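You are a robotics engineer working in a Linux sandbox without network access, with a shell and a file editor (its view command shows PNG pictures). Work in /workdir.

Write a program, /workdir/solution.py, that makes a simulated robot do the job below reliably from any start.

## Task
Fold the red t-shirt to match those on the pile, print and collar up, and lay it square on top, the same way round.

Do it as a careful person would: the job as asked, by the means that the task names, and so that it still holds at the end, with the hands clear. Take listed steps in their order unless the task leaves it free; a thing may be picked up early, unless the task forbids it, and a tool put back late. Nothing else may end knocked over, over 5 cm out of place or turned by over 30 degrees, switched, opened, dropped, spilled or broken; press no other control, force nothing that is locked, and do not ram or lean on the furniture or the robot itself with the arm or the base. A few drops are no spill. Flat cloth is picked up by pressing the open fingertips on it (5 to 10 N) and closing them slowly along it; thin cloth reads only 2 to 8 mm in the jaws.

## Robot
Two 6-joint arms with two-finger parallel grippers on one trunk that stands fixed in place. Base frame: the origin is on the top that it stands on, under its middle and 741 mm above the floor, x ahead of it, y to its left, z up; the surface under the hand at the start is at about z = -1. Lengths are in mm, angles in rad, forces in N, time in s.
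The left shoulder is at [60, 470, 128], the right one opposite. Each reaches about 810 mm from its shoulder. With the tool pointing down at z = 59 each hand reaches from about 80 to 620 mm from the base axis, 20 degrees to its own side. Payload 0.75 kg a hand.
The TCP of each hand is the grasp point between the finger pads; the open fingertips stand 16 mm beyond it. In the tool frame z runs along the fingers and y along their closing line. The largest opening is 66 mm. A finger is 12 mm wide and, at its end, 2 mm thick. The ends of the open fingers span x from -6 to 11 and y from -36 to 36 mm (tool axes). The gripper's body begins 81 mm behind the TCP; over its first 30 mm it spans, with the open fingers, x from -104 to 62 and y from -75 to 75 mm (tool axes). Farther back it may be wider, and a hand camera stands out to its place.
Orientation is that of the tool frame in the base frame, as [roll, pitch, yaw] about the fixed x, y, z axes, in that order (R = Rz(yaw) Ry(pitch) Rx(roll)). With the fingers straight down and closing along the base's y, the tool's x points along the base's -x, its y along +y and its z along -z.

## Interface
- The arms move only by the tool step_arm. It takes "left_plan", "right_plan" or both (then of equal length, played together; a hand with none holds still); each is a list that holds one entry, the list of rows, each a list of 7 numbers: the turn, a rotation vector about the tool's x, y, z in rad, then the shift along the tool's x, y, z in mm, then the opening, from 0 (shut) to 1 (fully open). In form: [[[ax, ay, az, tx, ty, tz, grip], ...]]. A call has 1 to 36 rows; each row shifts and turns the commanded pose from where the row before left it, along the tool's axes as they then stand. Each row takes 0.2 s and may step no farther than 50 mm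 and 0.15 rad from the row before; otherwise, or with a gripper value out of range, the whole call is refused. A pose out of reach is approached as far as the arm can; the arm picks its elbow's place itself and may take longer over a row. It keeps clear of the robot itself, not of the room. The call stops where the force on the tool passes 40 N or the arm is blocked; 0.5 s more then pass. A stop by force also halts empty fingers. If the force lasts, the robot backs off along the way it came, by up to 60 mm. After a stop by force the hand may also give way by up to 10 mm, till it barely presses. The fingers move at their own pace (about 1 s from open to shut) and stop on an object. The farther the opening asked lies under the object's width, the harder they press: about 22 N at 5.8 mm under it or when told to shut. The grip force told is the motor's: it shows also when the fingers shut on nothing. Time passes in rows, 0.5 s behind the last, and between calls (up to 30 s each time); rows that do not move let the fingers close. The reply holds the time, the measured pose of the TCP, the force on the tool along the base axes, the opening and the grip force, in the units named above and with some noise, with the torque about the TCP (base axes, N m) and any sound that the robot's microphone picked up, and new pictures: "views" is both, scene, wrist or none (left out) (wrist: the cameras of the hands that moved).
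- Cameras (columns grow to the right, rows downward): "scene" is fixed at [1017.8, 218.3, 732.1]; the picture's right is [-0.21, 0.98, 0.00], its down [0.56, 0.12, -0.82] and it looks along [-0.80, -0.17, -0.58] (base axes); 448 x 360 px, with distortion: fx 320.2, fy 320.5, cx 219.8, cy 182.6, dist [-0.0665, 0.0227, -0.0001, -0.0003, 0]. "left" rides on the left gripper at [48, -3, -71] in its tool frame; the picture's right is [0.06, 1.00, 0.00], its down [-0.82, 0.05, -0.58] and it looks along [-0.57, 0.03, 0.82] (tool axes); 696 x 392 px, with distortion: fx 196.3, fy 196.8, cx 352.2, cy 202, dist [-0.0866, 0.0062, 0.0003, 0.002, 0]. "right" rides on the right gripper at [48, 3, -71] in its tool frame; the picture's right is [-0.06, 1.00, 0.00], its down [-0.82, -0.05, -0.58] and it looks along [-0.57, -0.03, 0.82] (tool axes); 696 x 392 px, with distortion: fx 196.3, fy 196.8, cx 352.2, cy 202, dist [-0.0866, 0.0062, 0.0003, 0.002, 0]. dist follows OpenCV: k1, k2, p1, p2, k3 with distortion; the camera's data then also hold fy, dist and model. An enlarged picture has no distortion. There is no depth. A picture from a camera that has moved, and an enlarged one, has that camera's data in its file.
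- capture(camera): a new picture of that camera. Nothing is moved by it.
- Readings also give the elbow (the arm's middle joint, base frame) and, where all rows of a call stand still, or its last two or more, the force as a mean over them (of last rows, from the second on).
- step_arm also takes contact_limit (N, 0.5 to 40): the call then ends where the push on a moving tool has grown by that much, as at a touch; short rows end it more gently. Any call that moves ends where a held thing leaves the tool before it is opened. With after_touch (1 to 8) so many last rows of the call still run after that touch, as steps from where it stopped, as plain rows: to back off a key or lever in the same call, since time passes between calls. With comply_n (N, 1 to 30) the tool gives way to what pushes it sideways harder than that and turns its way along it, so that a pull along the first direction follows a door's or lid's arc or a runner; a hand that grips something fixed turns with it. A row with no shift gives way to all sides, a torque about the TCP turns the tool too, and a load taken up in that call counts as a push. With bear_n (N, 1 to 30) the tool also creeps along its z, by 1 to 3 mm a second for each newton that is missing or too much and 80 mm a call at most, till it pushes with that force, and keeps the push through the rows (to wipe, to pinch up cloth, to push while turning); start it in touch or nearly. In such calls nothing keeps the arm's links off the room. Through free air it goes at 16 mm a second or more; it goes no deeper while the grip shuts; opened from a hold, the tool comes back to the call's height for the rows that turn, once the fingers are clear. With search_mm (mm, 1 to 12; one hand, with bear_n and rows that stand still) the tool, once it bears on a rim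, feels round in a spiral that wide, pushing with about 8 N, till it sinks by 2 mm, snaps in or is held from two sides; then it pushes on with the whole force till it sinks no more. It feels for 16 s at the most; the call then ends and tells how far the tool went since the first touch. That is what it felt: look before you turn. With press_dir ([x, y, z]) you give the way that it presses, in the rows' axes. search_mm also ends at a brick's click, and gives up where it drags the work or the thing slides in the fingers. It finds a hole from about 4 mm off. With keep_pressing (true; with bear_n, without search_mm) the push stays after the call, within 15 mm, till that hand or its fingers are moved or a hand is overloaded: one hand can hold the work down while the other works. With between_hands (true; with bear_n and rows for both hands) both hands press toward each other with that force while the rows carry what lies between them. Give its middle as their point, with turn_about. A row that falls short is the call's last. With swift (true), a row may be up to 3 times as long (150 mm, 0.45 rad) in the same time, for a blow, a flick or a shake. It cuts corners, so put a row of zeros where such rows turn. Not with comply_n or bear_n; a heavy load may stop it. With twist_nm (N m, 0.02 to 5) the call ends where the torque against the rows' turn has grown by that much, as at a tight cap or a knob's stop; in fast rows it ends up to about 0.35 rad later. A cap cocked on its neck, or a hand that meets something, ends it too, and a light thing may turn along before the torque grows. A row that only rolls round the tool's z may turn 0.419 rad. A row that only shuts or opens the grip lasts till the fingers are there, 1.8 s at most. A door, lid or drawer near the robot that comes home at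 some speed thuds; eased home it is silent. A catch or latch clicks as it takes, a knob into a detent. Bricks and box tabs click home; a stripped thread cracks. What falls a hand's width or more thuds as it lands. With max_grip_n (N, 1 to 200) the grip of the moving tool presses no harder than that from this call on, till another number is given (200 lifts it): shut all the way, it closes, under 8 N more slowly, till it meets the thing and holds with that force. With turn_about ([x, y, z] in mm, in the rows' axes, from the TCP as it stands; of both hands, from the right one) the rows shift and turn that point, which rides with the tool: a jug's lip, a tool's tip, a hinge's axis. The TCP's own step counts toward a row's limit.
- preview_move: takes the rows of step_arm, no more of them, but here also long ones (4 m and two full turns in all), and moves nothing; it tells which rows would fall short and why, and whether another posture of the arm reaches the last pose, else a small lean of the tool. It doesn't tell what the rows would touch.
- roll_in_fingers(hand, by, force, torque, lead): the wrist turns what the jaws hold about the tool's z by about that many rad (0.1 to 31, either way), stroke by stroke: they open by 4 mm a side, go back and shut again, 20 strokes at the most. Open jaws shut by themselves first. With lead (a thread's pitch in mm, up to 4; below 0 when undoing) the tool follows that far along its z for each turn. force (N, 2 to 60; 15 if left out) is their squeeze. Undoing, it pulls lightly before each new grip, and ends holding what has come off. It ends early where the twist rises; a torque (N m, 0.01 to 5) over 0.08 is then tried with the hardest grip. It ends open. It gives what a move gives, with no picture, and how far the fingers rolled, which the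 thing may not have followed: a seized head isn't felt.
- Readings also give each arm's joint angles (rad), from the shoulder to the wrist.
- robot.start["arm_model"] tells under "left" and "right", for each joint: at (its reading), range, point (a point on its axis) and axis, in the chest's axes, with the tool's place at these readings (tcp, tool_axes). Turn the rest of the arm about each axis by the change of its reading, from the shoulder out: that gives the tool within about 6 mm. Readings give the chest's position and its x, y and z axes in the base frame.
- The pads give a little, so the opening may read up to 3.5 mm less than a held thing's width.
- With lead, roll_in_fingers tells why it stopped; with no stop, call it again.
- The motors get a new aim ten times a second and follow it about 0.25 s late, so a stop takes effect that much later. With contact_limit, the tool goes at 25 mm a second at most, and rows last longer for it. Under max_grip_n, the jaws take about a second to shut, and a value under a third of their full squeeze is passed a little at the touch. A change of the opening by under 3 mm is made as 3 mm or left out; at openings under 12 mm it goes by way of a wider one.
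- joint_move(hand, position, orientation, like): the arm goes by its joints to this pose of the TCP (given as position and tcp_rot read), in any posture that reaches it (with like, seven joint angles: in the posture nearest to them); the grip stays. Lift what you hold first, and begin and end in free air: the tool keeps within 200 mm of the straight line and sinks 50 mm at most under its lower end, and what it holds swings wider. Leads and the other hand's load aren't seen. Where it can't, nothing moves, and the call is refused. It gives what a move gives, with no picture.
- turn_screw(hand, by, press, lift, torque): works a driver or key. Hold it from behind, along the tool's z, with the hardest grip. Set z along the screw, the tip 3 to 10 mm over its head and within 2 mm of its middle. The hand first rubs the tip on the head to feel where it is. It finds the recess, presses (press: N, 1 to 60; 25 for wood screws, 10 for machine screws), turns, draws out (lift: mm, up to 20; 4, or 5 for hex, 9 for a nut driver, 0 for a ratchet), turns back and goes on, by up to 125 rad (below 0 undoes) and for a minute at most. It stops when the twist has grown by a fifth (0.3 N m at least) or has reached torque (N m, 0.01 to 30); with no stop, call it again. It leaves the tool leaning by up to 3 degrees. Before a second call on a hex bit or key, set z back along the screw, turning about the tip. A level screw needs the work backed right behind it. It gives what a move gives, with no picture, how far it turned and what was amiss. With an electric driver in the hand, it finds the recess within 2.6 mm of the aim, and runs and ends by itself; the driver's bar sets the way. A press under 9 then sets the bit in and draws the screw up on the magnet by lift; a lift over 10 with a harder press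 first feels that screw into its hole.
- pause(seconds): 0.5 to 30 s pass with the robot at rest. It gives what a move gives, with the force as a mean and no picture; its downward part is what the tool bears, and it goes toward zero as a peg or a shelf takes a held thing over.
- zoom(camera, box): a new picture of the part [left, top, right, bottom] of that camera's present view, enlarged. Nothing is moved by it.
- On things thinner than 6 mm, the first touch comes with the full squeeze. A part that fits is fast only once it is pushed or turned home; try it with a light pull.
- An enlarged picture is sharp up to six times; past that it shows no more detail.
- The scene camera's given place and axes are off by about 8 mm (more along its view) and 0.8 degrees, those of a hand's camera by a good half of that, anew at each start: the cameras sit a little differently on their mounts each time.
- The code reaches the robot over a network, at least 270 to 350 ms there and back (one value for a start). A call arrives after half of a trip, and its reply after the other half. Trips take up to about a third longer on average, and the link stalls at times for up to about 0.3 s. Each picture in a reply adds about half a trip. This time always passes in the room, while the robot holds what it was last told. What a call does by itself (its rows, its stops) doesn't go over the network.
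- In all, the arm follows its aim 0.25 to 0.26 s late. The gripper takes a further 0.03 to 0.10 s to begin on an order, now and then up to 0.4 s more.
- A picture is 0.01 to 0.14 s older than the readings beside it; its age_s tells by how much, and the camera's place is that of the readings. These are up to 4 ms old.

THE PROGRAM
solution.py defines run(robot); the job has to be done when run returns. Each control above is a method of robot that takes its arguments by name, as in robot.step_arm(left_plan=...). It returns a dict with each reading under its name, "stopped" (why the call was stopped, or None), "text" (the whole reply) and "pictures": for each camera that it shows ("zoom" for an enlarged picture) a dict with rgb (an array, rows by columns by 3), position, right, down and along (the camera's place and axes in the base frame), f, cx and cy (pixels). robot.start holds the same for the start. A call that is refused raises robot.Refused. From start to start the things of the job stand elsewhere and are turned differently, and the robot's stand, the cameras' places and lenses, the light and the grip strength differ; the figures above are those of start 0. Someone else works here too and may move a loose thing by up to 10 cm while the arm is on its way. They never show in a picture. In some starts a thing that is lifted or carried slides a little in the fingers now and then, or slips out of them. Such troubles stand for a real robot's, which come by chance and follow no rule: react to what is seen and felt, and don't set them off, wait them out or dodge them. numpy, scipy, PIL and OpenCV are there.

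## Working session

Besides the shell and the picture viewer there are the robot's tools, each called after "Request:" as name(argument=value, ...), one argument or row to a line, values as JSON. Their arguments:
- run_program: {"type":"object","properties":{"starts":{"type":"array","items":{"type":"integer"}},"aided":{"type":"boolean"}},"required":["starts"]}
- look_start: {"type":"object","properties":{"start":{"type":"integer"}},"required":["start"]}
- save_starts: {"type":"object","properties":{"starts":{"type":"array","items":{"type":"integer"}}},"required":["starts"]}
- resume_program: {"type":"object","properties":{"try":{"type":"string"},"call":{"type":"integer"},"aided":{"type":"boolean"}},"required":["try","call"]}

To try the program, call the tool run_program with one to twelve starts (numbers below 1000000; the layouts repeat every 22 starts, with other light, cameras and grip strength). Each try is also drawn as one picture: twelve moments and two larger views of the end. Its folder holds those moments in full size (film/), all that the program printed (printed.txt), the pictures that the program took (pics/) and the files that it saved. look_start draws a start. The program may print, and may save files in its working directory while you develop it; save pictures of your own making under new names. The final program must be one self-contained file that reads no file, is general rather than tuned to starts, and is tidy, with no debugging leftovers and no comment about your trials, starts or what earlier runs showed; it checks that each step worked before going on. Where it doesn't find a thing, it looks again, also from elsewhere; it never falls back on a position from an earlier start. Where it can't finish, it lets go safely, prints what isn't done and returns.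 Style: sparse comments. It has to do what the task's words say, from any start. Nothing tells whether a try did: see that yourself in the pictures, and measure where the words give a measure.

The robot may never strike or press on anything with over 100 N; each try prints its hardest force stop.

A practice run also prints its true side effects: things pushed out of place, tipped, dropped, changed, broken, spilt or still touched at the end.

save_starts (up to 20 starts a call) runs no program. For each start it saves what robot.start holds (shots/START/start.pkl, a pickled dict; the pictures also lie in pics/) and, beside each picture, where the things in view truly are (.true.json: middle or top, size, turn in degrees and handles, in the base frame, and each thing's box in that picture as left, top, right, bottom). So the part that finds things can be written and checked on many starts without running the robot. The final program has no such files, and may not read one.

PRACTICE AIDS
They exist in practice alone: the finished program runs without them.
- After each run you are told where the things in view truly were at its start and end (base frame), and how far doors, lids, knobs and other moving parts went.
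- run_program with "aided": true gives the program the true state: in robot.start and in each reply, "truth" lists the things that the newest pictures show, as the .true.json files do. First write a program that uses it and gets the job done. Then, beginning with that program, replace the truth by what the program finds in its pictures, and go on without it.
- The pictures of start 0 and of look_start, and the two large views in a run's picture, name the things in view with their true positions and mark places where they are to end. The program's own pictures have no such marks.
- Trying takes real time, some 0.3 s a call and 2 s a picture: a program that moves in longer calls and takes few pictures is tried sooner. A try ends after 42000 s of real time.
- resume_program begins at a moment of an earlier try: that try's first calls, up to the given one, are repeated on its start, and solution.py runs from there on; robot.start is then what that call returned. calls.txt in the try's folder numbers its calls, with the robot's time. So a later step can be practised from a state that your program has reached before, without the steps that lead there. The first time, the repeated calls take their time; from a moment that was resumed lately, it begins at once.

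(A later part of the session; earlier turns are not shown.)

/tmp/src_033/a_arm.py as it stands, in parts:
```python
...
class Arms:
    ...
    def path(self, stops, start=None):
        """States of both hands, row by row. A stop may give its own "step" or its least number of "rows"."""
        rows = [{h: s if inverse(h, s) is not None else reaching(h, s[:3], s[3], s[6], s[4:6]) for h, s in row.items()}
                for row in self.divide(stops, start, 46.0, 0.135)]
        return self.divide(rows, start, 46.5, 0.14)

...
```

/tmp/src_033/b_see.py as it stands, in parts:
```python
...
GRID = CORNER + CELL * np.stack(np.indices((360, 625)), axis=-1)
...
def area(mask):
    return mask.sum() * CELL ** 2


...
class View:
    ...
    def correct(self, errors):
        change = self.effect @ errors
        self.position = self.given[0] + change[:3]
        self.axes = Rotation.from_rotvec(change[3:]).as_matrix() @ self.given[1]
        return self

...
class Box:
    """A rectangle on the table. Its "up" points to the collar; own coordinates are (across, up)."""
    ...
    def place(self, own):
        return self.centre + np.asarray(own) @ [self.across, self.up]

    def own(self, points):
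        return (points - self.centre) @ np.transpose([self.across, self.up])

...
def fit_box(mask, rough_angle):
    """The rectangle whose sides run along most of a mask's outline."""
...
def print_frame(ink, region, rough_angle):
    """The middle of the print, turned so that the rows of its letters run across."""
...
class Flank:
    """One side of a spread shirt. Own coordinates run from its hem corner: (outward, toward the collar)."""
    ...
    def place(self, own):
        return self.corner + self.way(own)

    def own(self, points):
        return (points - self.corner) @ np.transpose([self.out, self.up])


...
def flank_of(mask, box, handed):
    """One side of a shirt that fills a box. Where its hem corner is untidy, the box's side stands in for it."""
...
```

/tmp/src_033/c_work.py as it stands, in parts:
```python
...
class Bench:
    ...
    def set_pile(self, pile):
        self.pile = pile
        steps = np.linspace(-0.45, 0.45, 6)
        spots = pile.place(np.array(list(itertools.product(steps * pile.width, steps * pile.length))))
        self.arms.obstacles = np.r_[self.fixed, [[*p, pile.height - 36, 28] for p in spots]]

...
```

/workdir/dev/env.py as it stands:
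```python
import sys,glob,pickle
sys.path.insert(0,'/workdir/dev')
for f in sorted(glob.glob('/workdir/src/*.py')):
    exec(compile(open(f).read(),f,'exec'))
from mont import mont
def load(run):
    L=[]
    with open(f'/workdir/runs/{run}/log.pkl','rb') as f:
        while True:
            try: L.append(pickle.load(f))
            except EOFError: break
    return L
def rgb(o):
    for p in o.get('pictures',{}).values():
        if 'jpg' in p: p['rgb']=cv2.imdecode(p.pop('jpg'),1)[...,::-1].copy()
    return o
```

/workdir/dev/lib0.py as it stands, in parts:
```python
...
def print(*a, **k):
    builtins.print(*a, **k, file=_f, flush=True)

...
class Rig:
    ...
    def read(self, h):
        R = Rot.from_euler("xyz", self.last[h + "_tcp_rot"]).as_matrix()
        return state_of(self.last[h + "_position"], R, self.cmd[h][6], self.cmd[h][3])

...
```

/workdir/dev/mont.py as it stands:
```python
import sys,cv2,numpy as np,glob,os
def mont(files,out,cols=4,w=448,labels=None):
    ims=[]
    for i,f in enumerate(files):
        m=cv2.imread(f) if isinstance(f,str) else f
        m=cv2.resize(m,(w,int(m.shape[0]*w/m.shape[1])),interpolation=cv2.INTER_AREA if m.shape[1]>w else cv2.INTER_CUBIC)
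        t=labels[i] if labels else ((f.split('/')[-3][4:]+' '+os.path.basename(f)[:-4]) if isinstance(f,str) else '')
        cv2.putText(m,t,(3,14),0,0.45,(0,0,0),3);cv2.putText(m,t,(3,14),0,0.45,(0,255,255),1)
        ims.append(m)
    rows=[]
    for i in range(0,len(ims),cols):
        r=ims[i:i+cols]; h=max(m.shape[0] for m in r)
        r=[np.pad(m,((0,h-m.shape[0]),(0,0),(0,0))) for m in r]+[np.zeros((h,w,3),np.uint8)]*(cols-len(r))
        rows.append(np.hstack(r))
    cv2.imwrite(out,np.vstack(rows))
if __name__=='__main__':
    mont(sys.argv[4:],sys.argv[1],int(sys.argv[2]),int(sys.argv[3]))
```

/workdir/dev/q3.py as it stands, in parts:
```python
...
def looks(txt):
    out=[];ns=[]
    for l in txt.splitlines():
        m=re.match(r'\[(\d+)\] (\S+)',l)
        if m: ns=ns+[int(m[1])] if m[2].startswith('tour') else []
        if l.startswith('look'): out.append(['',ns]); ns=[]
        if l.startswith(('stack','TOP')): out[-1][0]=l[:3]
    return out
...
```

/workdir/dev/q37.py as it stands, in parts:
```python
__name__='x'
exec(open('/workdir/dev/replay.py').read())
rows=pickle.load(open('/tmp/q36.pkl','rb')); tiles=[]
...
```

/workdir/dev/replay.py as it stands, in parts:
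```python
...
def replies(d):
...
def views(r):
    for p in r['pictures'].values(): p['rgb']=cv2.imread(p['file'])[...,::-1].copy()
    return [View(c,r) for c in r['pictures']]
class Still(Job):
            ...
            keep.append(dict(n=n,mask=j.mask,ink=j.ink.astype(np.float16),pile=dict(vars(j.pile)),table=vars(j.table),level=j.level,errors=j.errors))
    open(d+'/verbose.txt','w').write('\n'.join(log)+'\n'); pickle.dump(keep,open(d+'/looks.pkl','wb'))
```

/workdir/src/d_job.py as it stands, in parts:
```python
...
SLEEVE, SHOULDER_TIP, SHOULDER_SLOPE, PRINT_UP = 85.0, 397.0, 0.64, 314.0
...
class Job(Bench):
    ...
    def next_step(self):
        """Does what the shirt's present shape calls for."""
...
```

View /workdir/pics/a.png

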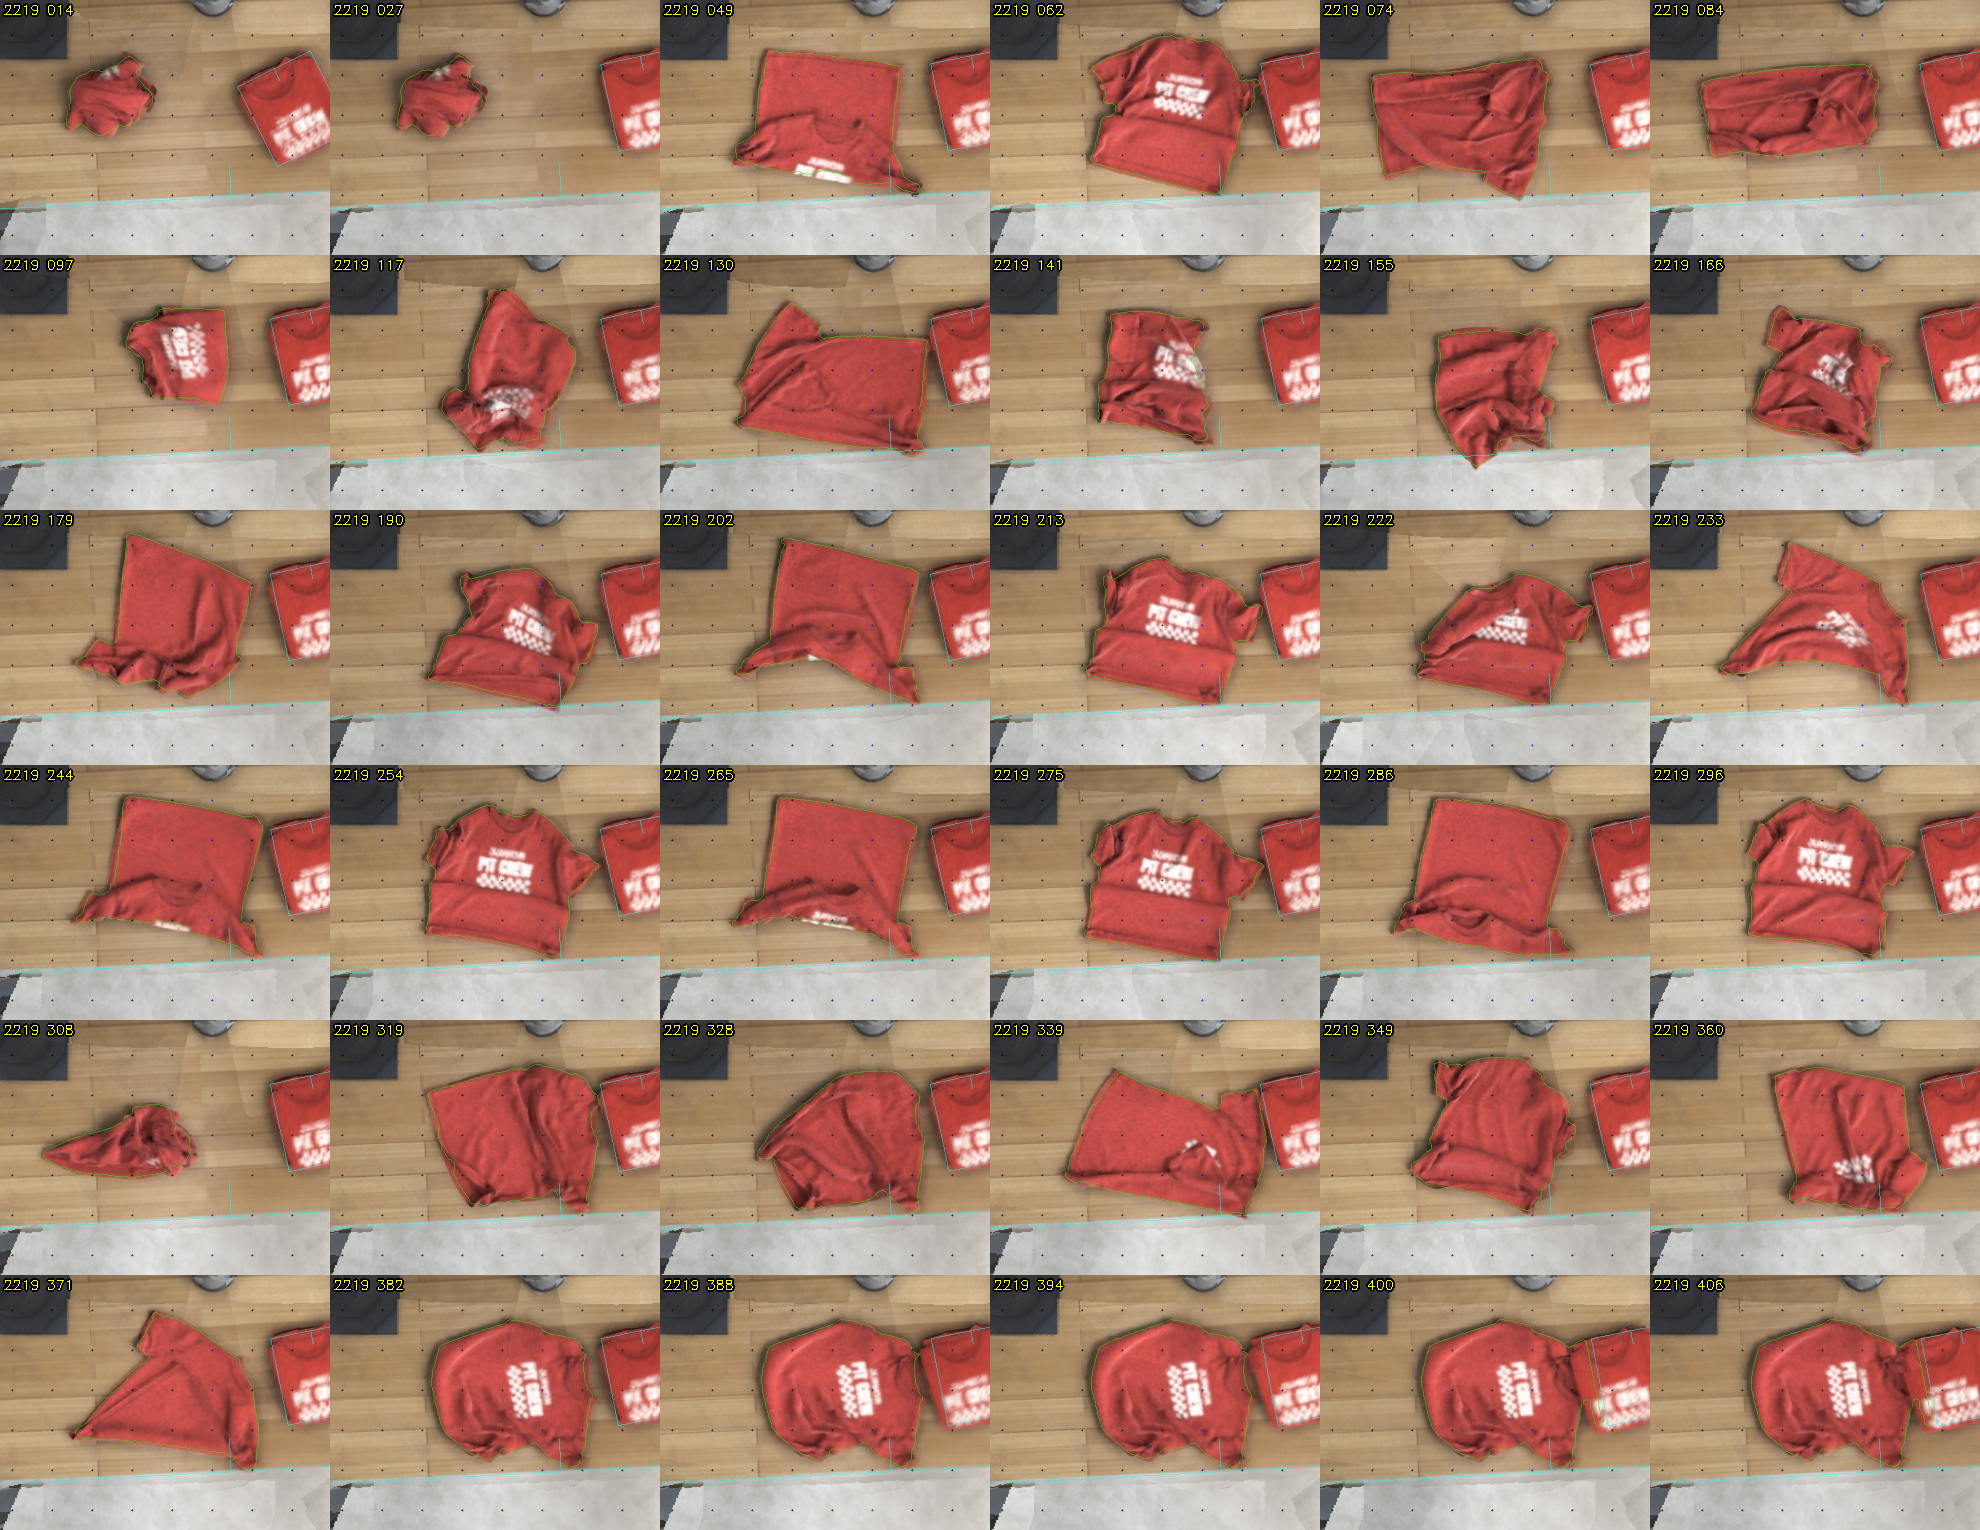

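```bash
cd /workdir && diff /tmp/src_031/b_see.py src/b_see.py; grep -n "def cloth_map" -A24 src/b_see.py; cat > dev/q38.py <<'E'
"""what would the program do at look n of a replayed try: run n collar_deg|none folds"""
__name__='x'
exec(open('/workdir/dev/replay.py').read())
dbg=lambda *a:print('  ',*a); dbg_map=lambda *a:None
class Done(Exception): pass
def at(d,n):
    m=[m for m in pickle.load(open(d+'/looks.pkl','rb')) if m['n']==n][0]; j=Still(); j.errors,j.level=m['errors'],m['level']; j.floor=j.level-2
    j.table=Box([0,0],0); vars(j.table).update(m['table']); p=Box([0,0],0); vars(p).update(m['pile']); j.set_pile(p); j.home=p
    j.mask,j.ink=m['mask'],m['ink'].astype('f'); RS=replies(d); ns=sorted(RS); i=ns.index(n); j.views=[v.correct(j.errors) for k in ns[i-2:i+1] for v in views(RS[k])]
    def pinch(*a): raise Done
    j.pinch=pinch; return j
if sys.argv[0].endswith('q38.py'):
  for a in sys.argv[2:]:
    n,c,f=a.split(':'); j=at(sys.argv[1],int(n)); j.collar_way=None if c=='none' else np.radians(float(c)); j.folds=int(f); print(a)
    try: j.next_step()
    except Done: pass
E
python3 dev/q38.py runs/033_start2219 62:170:0 213:170:0 254:170:0 275:170:0 296:170:0 2>&1 | cut -c1-330
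```

```text
7c7,8
< FINGER = np.array([[x * (10.5 + 0.25 * back), y * (4 + 0.5 * back), -back] for x in (1, -1) for y in (0, 1) for back in (-1, 55)])
---
> FINGER = np.array([[x * (10.5 + 0.25 * back), y * (4 + 0.5 * back), -back]
>                    for x, y, back in itertools.product((1, -1), (0, 1), (-1, 55))])
85a87,88
>         if camera not in HANDS:
>             self.clear &= morph(warm | self.cloth, cv2.MORPH_ERODE, CELL)
259c262,263
<         darker += list((sample(grey, outer) < sample(grey, inner) - 0.2)[(sample(wood, inner) > 0.9) & (sample(grey, outer) > 1)])
---
>         seen = (sample(wood, inner) > 0.9) & (sample(grey, outer) > 1)
>         darker += list((sample(grey, outer) < sample(grey, inner) - 0.2)[seen])
379c383,384
<         if flank.straight and 185 < flank.width < 375 and flank.length > max(220, 490 - flank.width) and area(printed < 150) < 600:
---
>         large = 185 < flank.width < 375 and flank.length > max(220, 490 - flank.width)
>         if flank.straight and large and area(printed < 150) < 600:
184:def cloth_map(views, height):
185-    """Cells of a level plane that no view shows to be free of cloth, and how much print each shows."""
186-    red, bare, white, seen = (np.zeros(GRID.shape[:2], np.float32) for _ in range(4))
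187-    for v in views:
188-        inside, ink, clear, steep = v.from_above(height, v.cloth, v.ink, v.clear)
189-        weight = (clear > 0.99) * np.clip((steep - 0.35) / 0.3, 0, 1)
190-        red += weight * (inside > 0.5)
191-        bare += weight * (inside <= 0.5)
192-        white += weight * ink
193-        seen += weight
194-    cloth = morph((red > 0.2) & (bare < 0.7) & (bare < 0.5 * red), cv2.MORPH_OPEN, CELL)
195-    cloth = ndimage.binary_fill_holes(morph(cloth, cv2.MORPH_CLOSE, 2 * CELL))
196-    return cloth, white / (seen + 1e-6)
197-
198-
199-def is_missing(view, mask, height):
200-    """Whether a hand's camera shows bare table well inside the rim of a mask."""
201-    wood, steep = view.from_above(height, view.wood & view.clear)
202-    bare, depth = blobs((wood > 0.9) & (steep > 0.5), 8000), depth_in(mask)
203-    return view.camera in HANDS and any(area(patch & (depth > 16)) > 600 for patch in bare)
204-
205-
206-class Box:
207-    """A rectangle on the table. Its "up" points to the collar; own coordinates are (across, up)."""
208-
62:170:0
   box 0 [289. -70.] 165.0 342 358 ink 10337.5 far {'corner': [505.0, 48.01], 'angle': 2.89, 'width': 339.69, 'length': 372.08, 'whole': 0.0}
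   turn_over -60 [ 225. -405.] 98.0 47 55 426 435
   plan 0.73 0 [] {'right': [481.67, -0.35, -4.08, 1.32, 0.02, 0.31, 0.62], 'left': [175.54, 76.47, -4.08, 1.07, 0.05, -0.03, 0.65]}
213:170:0
   box 0 [312. -79.] 165.0 353 314 ink 10400.0 far {'corner': [509.03, 42.47], 'angle': 2.86, 'width': 345.57, 'length': 314.93, 'whole': 0.0}
   pairs [(-172, [255.0, 150.0], [180.0, -248.0]), (-268, [255.0, 150.0], [130.0, -95.0]), (-306, [332.0, 120.0], [180.0, -248.0])]
   shake_out [150.  -67.5] -10.0 7 383
   no plan (1197, [('left', [263.0, 138.0], 7), ('right', [189.0, -237.0], 171)])
   draw_in [ 180.  -247.5] [ 360. -270.]
   plan 0.19 0 [] {'right': [189.41, -237.13, -4.08, 0.83, 0.27, 0.3, 0.72]}
254:170:0
   box 0 [295. -96.] 170.0 353 325 ink 10906.25 far {'corner': [483.58, 44.49], 'angle': 2.97, 'whole': 0.0}
   pairs [(-208, [260.0, 140.0], [170.0, -258.0]), (-248, [260.0, 140.0], [112.0, -122.0]), (-280, [260.0, 140.0], [250.0, -288.0])]
   shake_out [150.  -67.5] -10.0 7 384
   plan 0.96 0 [] {'left': [262.29, 126.19, -4.08, -1.41, 0.02, -0.1, 0.72], 'right': [180.99, -248.82, -4.08, 0.67, 0.31, 0.25, 0.72]}
275:170:0
   box 0 [312. -94.] 169.0 350 330 ink 10725.0 far {'corner': [508.09, 41.96], 'angle': 2.94, 'width': 339.48, 'length': 349.9, 'whole': 0.0}
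   pairs [(-202, [262.0, 152.0], [162.0, -242.0]), (-248, [262.0, 152.0], [125.0, -112.0]), (-258, [262.0, 152.0], [242.0, -278.0])]
   shake_out [150.  -67.5] -10.0 7 385
   plan 1.76 0 [] {'left': [266.13, 138.98, -4.08, -1.31, -0.08, 0.29, 0.72], 'right': [174.22, -234.85, -4.08, 0.58, 0.33, 0.22, 0.72]}
296:170:0
   box 0 [290. -96.] 172.0 343 341 ink 11550.0 far {'corner': [489.65, 44.28], 'angle': 2.94, 'width': 340.24, 'length': 355.08, 'whole': 0.0}
   pairs [(-193, [228.0, 125.0], [98.0, -148.0]), (-194, [228.0, 125.0], [165.0, -260.0]), (-236, [228.0, 125.0], [235.0, -285.0])]
   shake_out [150.  -67.5] -10.0 7 285
   plan 0.36 0 [] {'left': [231.97, 111.73, -4.08, -1.25, 0.13, -0.38, 0.72], 'right': [111.49, -146.87, -4.08, 0.04, 0.4, 0.02, 0.72]}
```

```bash
cd /workdir && cat dev/alll.py; python3 dev/alll.py 033 4 500 2219:3:7 2221:2:6 2218:2:6 2216:2:6| tail -3
```

```text
"""python3 dev/alll.py run cols width starts.. : all looks"""
import sys,glob,cv2; sys.path.insert(0,'/workdir/dev')
from mont import mont
ims=[];labs=[]
for s in sys.argv[4:]:
    s,*rng=s.split(':'); fs=sorted(glob.glob(f'/workdir/runs/{int(sys.argv[1]):03d}_start{s}/m*_look.jpg'))
    for f in fs[slice(*map(int,rng))] if rng else fs:
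        ims.append(cv2.imread(f)[130:640,200:1050][:, :660] if int(s)%22 not in (9,13) else cv2.imread(f)[130:640,390:1050]); labs.append(s+' '+f[-12:-9])
mont(ims,'/workdir/pics/a.png',int(sys.argv[2]),int(sys.argv[3]),labs)
```

View /workdir/pics/a.png

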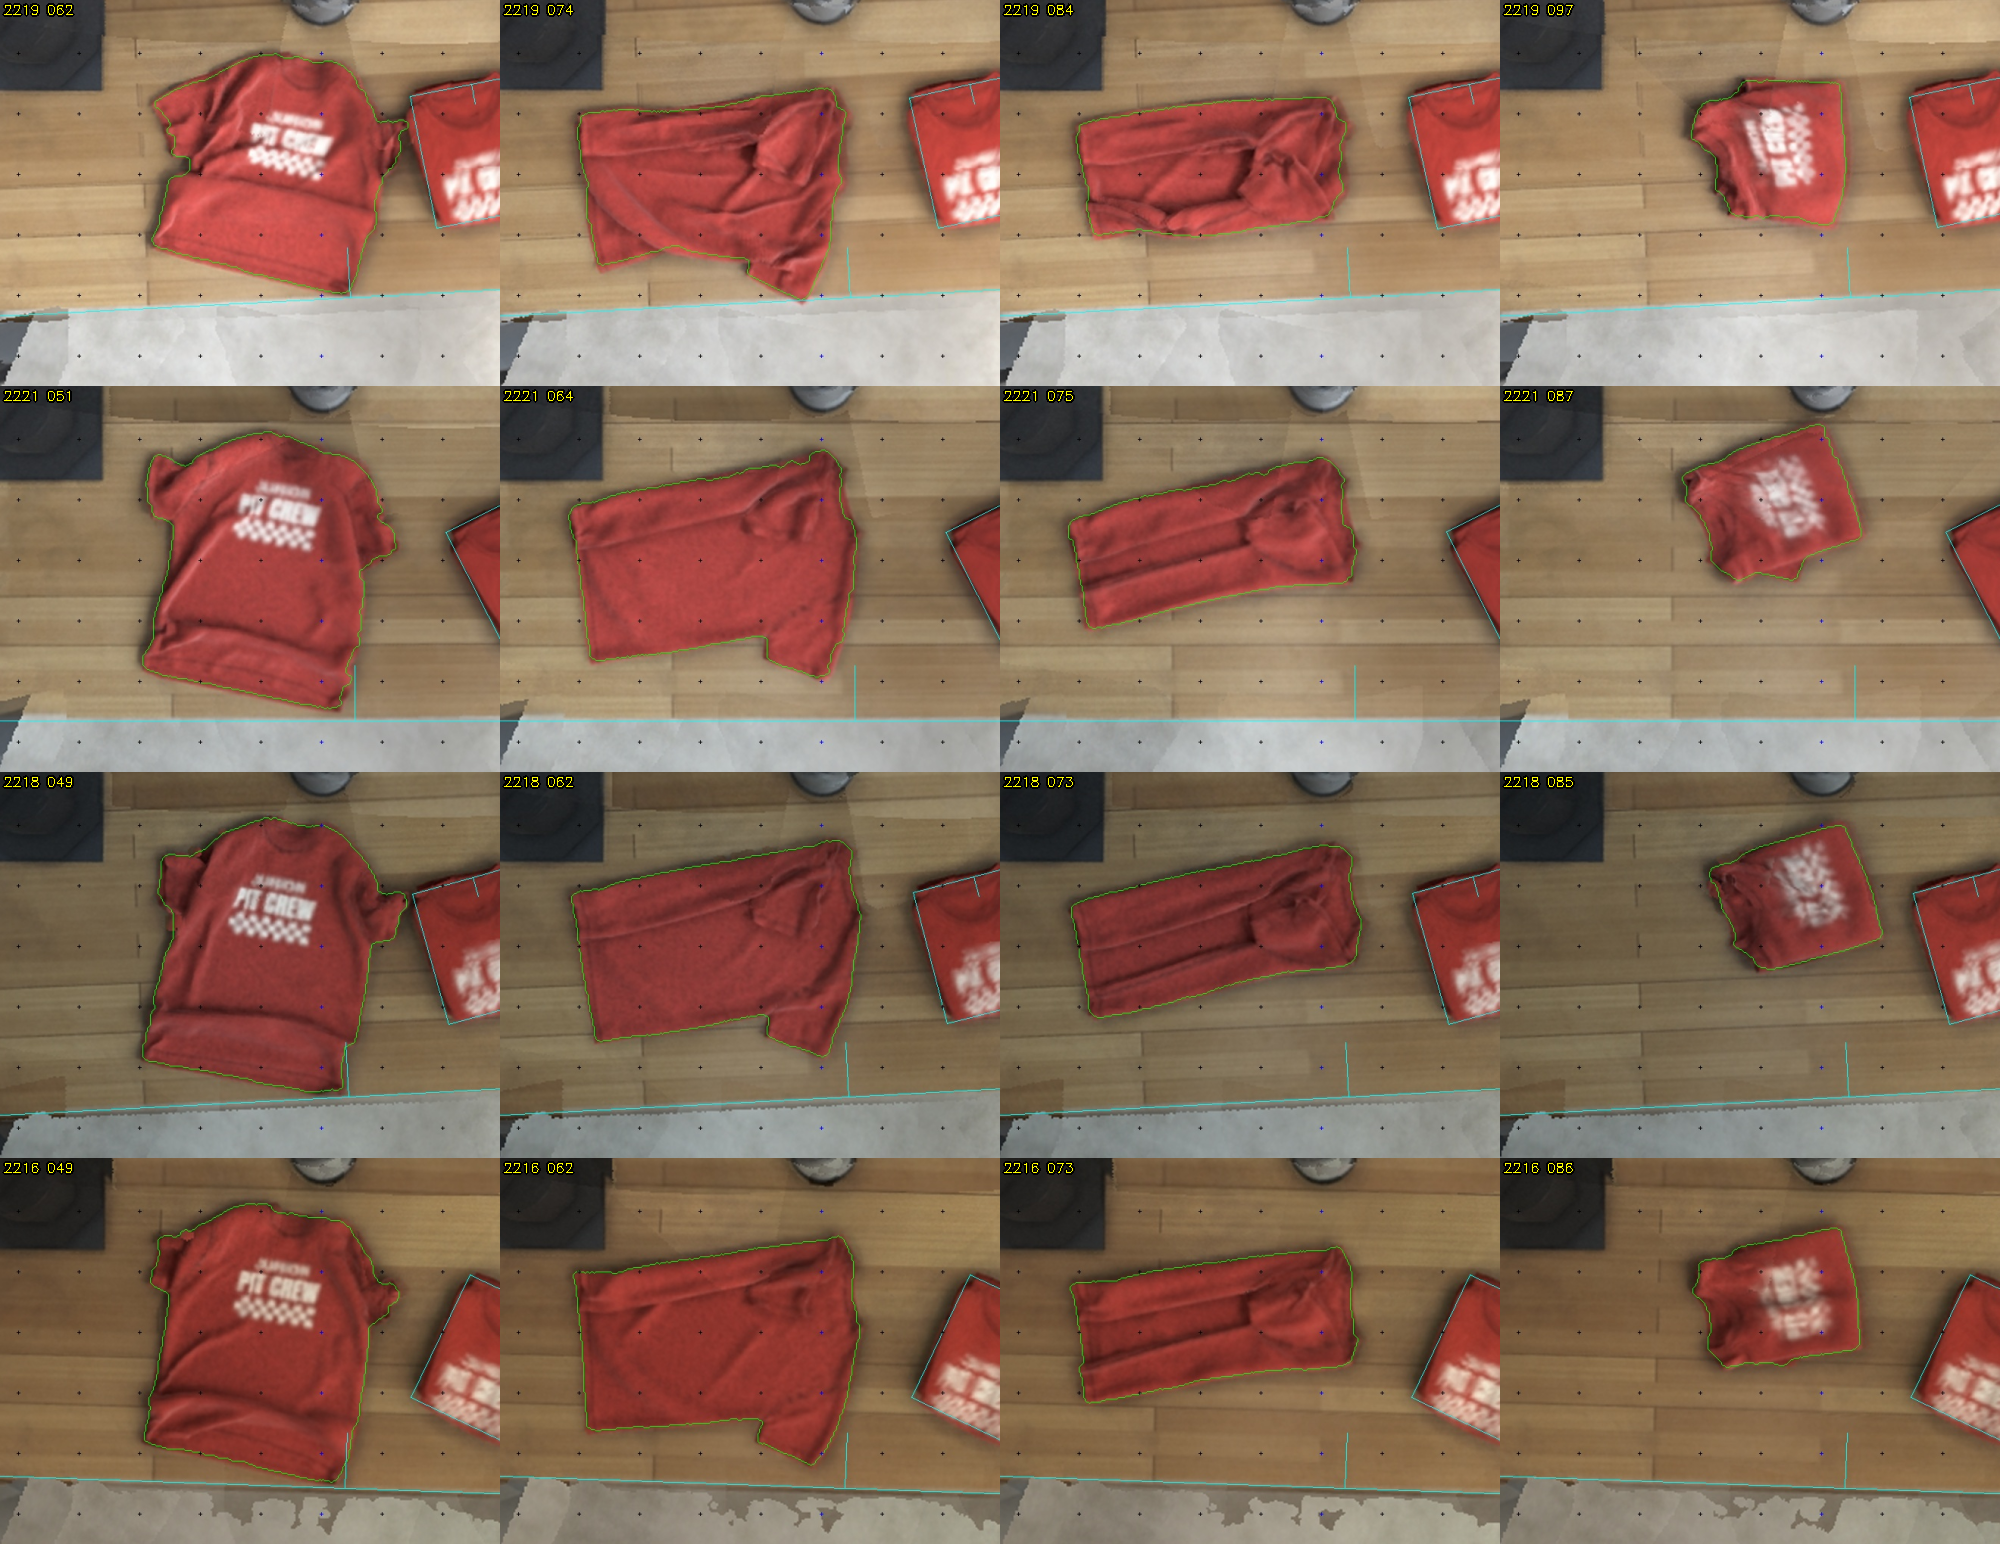

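```bash
cd /workdir && cat > dev/q39.py <<'E'
"""first fold: top against the crease's length afterwards and the far seam's sag"""
__name__='x'
exec(open('/workdir/dev/replay.py').read())
rows=[]
for d in sys.argv[1:]:
    try: ms=pickle.load(open(d+('/looks.pkl' if os.path.exists(d+'/looks.pkl') else '/masks.pkl'),'rb'))
    except FileNotFoundError: continue
    for k,m in enumerate(ms[:-1]):
        M,M2=m['mask'],ms[k+1]['mask']; pr=lambda m:area((m['ink']>.4)&m['mask'])
        if not(100000<area(M) and 100000<area(M2)<140000 and pr(m)>8000 and pr(ms[k+1])<600): continue
        s=np.sign(m['pile']['centre'][1]); W=m['pile']['width']; flap=(335-W)/2+5
        b2=fit_box(M2,s*1.72); f2=flank_of(M2,b2,-s)
        if not f2.straight or b2.length<400 or not 230<f2.width<300: continue
        box=fit_box(M,np.pi-s*.2); f=flank_of(M,box,-s); ink=m['ink'].astype('f'); ch=print_frame(ink,M,f.angle)
        if abs(box.own(ch.centre)[1]-80)>60 or box.width>420: continue
        upper=Flank(ch.place([-f.handed*167.5,-PRINT_UP]),ch.angle,f.handed); out,up=upper.own(GRID[M]).T
        line=min(10-flap,out[up>.8*up.max()].max()-20); top=up[abs(out-line)<3].max()
        o2,u2=f2.own(GRID[M2]).T; rungs=np.arange(30,f2.length-50,10); slope,far=theilslopes([o2[abs(u2-r)<5].min() for r in rungs],rungs,method='joint')[:2]
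        near=abs(o2-far-slope*u2-18)<8; seam=[o2[abs(u2-r)<5].max() for r in(20,130,220)]
        rows.append((top,f'{d[5:8]} {d[14:]:5} laid {box.length:.0f} top {top:.0f} peak {up.max():.0f} crease {np.ptp(u2[near]):.0f} len {f2.length:.0f} box {b2.length:.0f} sag {(seam[0]+seam[2])/2-seam[1]:.0f} w {[round(x-far-slope*r) for x,r in zip(seam,(20,130,220))]}'))
for r in sorted(rows): print(r[1])
E
python3 dev/q39.py runs/02[5-9]_* runs/03*
```

```text
030 998   laid 381 top 414 peak 469 crease 455 len 475 box 463 sag 1 w [273, 275, 277]
031 1996  laid 424 top 418 peak 456 crease 442 len 448 box 445 sag 0 w [260, 269, 277]
030 995   laid 396 top 420 peak 466 crease 452 len 451 box 447 sag -5 w [230, 255, 268]
030 1004  laid 359 top 423 peak 477 crease 443 len 449 box 444 sag 0 w [259, 269, 277]
033 2219  laid 358 top 424 peak 463 crease 430 len 446 box 420 sag 23 w [249, 230, 260]
025 900   laid 421 top 425 peak 457 crease 461 len 463 box 458 sag 0 w [259, 265, 271]
033 2213  laid 338 top 425 peak 489 crease 462 len 480 box 466 sag -4 w [268, 280, 282]
033 2217  laid 408 top 427 peak 450 crease 447 len 466 box 450 sag -0 w [258, 266, 271]
030 1006  laid 427 top 427 peak 473 crease 458 len 458 box 456 sag -1 w [258, 266, 273]
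033 2221  laid 416 top 427 peak 449 crease 454 len 462 box 451 sag -3 w [266, 274, 275]
031 1995  laid 413 top 428 peak 452 crease 456 len 467 box 453 sag -2 w [270, 276, 278]
025 883   laid 421 top 428 peak 444 crease 452 len 466 box 454 sag -0 w [258, 264, 267]
032 2204  laid 360 top 428 peak 466 crease 430 len 435 box 421 sag 5 w [246, 248, 258]
030 1009  laid 357 top 429 peak 450 crease 454 len 466 box 455 sag -2 w [269, 276, 278]
033 2216  laid 421 top 431 peak 456 crease 455 len 461 box 457 sag -1 w [260, 269, 274]
032 2202  laid 441 top 432 peak 465 crease 452 len 460 box 444 sag 9 w [253, 253, 272]
030 992   laid 410 top 432 peak 457 crease 445 len 447 box 441 sag -0 w [263, 271, 276]
030 1007  laid 413 top 433 peak 454 crease 452 len 452 box 446 sag -2 w [260, 266, 268]
032 2205  laid 387 top 434 peak 459 crease 458 len 456 box 455 sag -2 w [260, 268, 270]
031 1985  laid 360 top 434 peak 465 crease 443 len 450 box 444 sag -2 w [269, 274, 275]
033 2215  laid 428 top 435 peak 464 crease 453 len 465 box 452 sag -1 w [277, 279, 280]
025 884   laid 358 top 435 peak 465 crease 452 len 459 box 453 sag -2 w [248, 258, 263]
025 892   laid 428 top 436 peak 466 crease 461 len 465 box 450 sag -2 w [248, 261, 270]
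025 881   laid 376 top 438 peak 457 crease 446 len 453 box 448 sag -2 w [258, 265, 266]
031 2000  laid 426 top 438 peak 465 crease 462 len 466 box 461 sag -0 w [260, 263, 267]
025 887   laid 412 top 438 peak 468 crease 460 len 459 box 458 sag -2 w [262, 269, 272]
033 2214  laid 351 top 440 peak 472 crease 448 len 464 box 450 sag -3 w [251, 259, 259]
025 886   laid 361 top 441 peak 457 crease 462 len 465 box 460 sag -3 w [277, 279, 276]
032 2201  laid 387 top 441 peak 466 crease 459 len 457 box 455 sag 0 w [265, 264, 264]
030 1005  laid 440 top 441 peak 465 crease 455 len 471 box 448 sag 8 w [282, 262, 260]
033 2211  laid 420 top 442 peak 466 crease 460 len 463 box 458 sag -0 w [277, 277, 277]
033 2221  laid 350 top 443 peak 512 crease 453 len 461 box 454 sag -3 w [254, 269, 276]
032 2208  laid 394 top 444 peak 470 crease 465 len 463 box 459 sag 0 w [266, 270, 274]
032 2210  laid 409 top 444 peak 472 crease 449 len 450 box 444 sag 1 w [255, 265, 274]
031 1307  laid 347 top 444 peak 488 crease 451 len 465 box 460 sag -0 w [265, 274, 282]
030 990   laid 432 top 445 peak 465 crease 462 len 463 box 456 sag -8 w [220, 250, 262]
031 1982  laid 412 top 445 peak 466 crease 454 len 457 box 453 sag 1 w [267, 267, 270]
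033 2220  laid 427 top 445 peak 463 crease 458 len 454 box 449 sag -3 w [275, 280, 277]
033 2218  laid 430 top 446 peak 468 crease 470 len 468 box 463 sag -2 w [255, 261, 262]
025 891   laid 417 top 446 peak 469 crease 461 len 463 box 459 sag -1 w [274, 275, 274]
032 2206  laid 426 top 448 peak 466 crease 462 len 460 box 457 sag -5 w [261, 275, 276]
025 898   laid 422 top 452 peak 468 crease 468 len 470 box 463 sag -2 w [266, 272, 272]
032 2203  laid 423 top 452 peak 477 crease 467 len 454 box 453 sag -1 w [263, 267, 268]
032 2200  laid 434 top 453 peak 472 crease 461 len 455 box 451 sag 5 w [241, 244, 256]
032 2207  laid 426 top 453 peak 466 crease 459 len 459 box 453 sag -2 w [253, 261, 266]
```

```bash
cd /workdir && ls runs/033_start2219 | grep -v jpg; sed -n 56,74p runs/033_start2219/calls.txt | cut -c1-260; ls runs/033_start2219/film runs/032_start2204/film; ls runs/033_start2219/pics | grep -E "^0(6|7)[0-9].*png" | tr '\n' ' '
```

```text
calls.txt
film
film.png
looks.pkl
pics
printed.txt
solution.py
verbose.txt
56 216.1 s step_arm
57 218.2 s step_arm
58 220.0 s step_arm
59 222.7 s step_arm
60 226.7 s step_arm
61 229.9 s step_arm
62 233.2 s step_arm
63 235.4 s step_arm
64 239.9 s step_arm
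65 249.8 s step_arm
66 251.2 s step_arm
67 253.3 s step_arm
68 255.3 s step_arm
69 257.9 s step_arm
70 261.6 s step_arm
71 266.9 s step_arm
72 269.8 s step_arm
73 275.5 s step_arm
74 277.7 s step_arm
runs/032_start2204/film:
00_0s.png
01_28s.png
02_67s.png
03_83s.png
04_114s.png
05_145s.png
06_183s.png
07_238s.png
08_283s.png
09_320s.png
10_367s.png
11_404s.png

runs/033_start2219/film:
00_0s.png
01_83s.png
02_144s.png
03_282s.png
04_517s.png
05_702s.png
06_822s.png
07_1086s.png
08_1338s.png
09_1428s.png
10_1449s.png
11_1476s.png
060_left.png 060_right.png 061_left.png 061_right.png 062_left.png 062_right.png 062_scene.png 063_left.png 063_right.png 072_left.png 072_right.png 073_left.png 073_right.png 074_left.png 074_right.png 074_scene.png 075_left.png 075_right.png 
```

```bash
cd /workdir && ls -t dev/e*.py; cat dev/e5.py; cat dev/build.py; f=$(ls -t dev/e[0-9]*.py | grep -v e5 | head -1); echo $f; cut -c1-220 $f | head -40; sed -n 1,42p src/z_dbg.py | cut -c1-200; sed -n 112,139p src/z_dbg.py | cut -c1-200
```

```text
dev/e5.py
dev/e6.py
dev/ends.py
dev/e7.py
dev/ed.py
dev/e4.py
dev/e3.py
dev/env.py
dev/e2.py
dev/e1.py
VARS = {}
VAR = {'limit': 5400}
import sys,re,glob
"""python3 dev/build.py [final | experiment file]"""
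arg=sys.argv[1] if len(sys.argv)>1 else None
parts=[open(f).read().rstrip('\n')+'\n' for f in sorted(glob.glob('/workdir/src/[a-y]_*.py'))]
src='\n\n'.join(parts)
if arg=='final':
    src=''.join(l for l in src.splitlines(True) if not l.rstrip().endswith('#D'))
else:
    if arg: src+='\n\n'+open(arg).read()
    src+=open('/workdir/src/z_dbg.py').read()
compile(src,'solution.py','exec')
open('/workdir/solution.py','w').write(src)
print(len(src.splitlines()),'lines')
dev/e6.py

VAR.update({})


def experiment(robot):
    job = Job(robot)
    dbg_job(job)
    job.errors, job.level = np.array([0.01275, -0.00224, -0.00308, -0.01773, 0.03074, 0.01341, 1.66719, 1.36669, -4.73181, 0.00223, -0.00327, 0.00035, 0.02547, 0.00421, 0.00199, -0.07118, -0.01142, -0.04505, -6.53724, -2
    job.floor = job.level + -2.45
    job.arms.set_offsets({"left": job.errors[:6], "right": job.errors[12:18]})
    job.table = Box([275.56895039331255, 30.195257560220725], -0.017453292519943295, 1510, 650)
    job.walled = False
    if job.walled:
        job.fixed = np.r_[STAND_BALLS, [[*job.table.place([0, job.table.length / 2 + 10 + 1e5]), 0, 1e5]]]
    dbg_keep("calibration", (job.errors, job.level, vars(job.table)))
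    dbg("felt", np.float64(-2.45).__repr__())
    x, y, z, yaw, lean = OVERVIEW[2]
    for h in HANDS:
        p = [x, y * SIDE[h], z]
        p = {'left': [364.0, 292.0, 200.0], 'right': [300.0, -200.0, 410.0]}[h]
        job.arms.state[h] = reaching(h, p, yaw * SIDE[h], 1, lean * heading(bearing(h, p))) if p[2] > 400 else reaching(h, p, 0, 1)
        job.arms.aim[h] = job.arms.command(h, job.arms.state[h])
    job.pile = Box([419.0, 204.0], np.radians(-192.0), 204.0, 221.0)
    job.pile.height = job.level + 38.0
    job.home = Box([400.0, 348.0], np.radians(-159.0))
    job.collar_way, job.folds, job.leniency = 4.999175563383174, 3, VAR.get("leniency", 2)
    job.look()
    for i in range(1):
        job.attempt(job.next_step)
        if job.stacked:
            break
        job.attempt(job.look)
    dbg_end(job)


# ======================= development only
import os, pickle, time, traceback, inspect
VAR = globals().get("VAR", {})
_log, _t0, _n, _vf = [], time.time(), [0], [None]
np.set_printoptions(suppress=True, linewidth=200)


def dbg(*a):
    if _vf[0] is None:
        print(*a)
    else:
        print(*a, file=_vf[0], flush=True)


def dbg_move(arms, hands, n):
    o = arms.reply
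    known = ("t:", "left_", "right_", "chest", "left joints allow", "right joints allow")
    who = [f.function for f in inspect.stack(0)[2:6] if f.function not in ("move", "travel", "run")][:2]
    dbg(f"[{_n[0]}] {'<'.join(who)} t={o['t']} real={time.time() - _t0:.0f} rows={n}", 
        *[l[:110] for l in o["text"].split("\n") if not l.startswith(known)],
        *[f"| {h[0]} {arms.state[h][:3].round().astype(int)} e{(arms.measured(h) - arms.state[h])[:3].round().astype(int)} F{np.round(o[h + '_force']).astype(int)} w{o[h + '_gripper_width']}" for h in


def dbg_why(arms, stops, start):
    for i, stop in enumerate(stops):
        for row in arms.path([stop], start=start):
            if not arms.fits(row):
                bad = [h + (" ik" if inverse(h, row[h]) is None else " hit") for h in HANDS if arm_balls(h, row[h], arms.obstacles) is None]
                return f"stop {i} {bad or 'each other'} " + str({h: row[h].round(1).tolist()[:6] for h in HANDS})
        start = row
    return "hover"


def truth(name="red t-shirt"):
    for n, what, kw, o in _log[::-1]:
        for x in o.get("truth", []):
            if x["name"] == name:
                return x


                _done[-1] = _done[-1][:-1]
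                return True
            _done.pop()
            return False
        setattr(job, name, wrapped)
    globals().get("tweak", lambda job: None)(job)


def dbg_enough(job):
    return time.time() - _t0 > VAR.get("limit", 3600) and job.folds < VAR.get("least", 2) or time.time() - _t0 > VAR.get("limit", 3600) + 1200


def dbg_end(job):
    job.arms.run([{"left": job.arms.state["left"], "right": job.arms.state["right"]}], views="both")
    print(*_done, job.arms.reply["t"])


_run = globals().get("run")


def run(robot):
    _vf[0] = open("verbose.txt", "w")
    try:
        (globals().get("experiment") or _run)(_Spy(robot))
    except Exception:
        dbg(traceback.format_exc())
        print("CRASH", traceback.format_exc().splitlines()[-1][:200])
    print(f"real {time.time() - _t0:.0f} s")
```

```bash
cd /workdir && python3 dev/alll.py 033 7 280 2221:5:40 | tail -3
```

```text
(no output)
```

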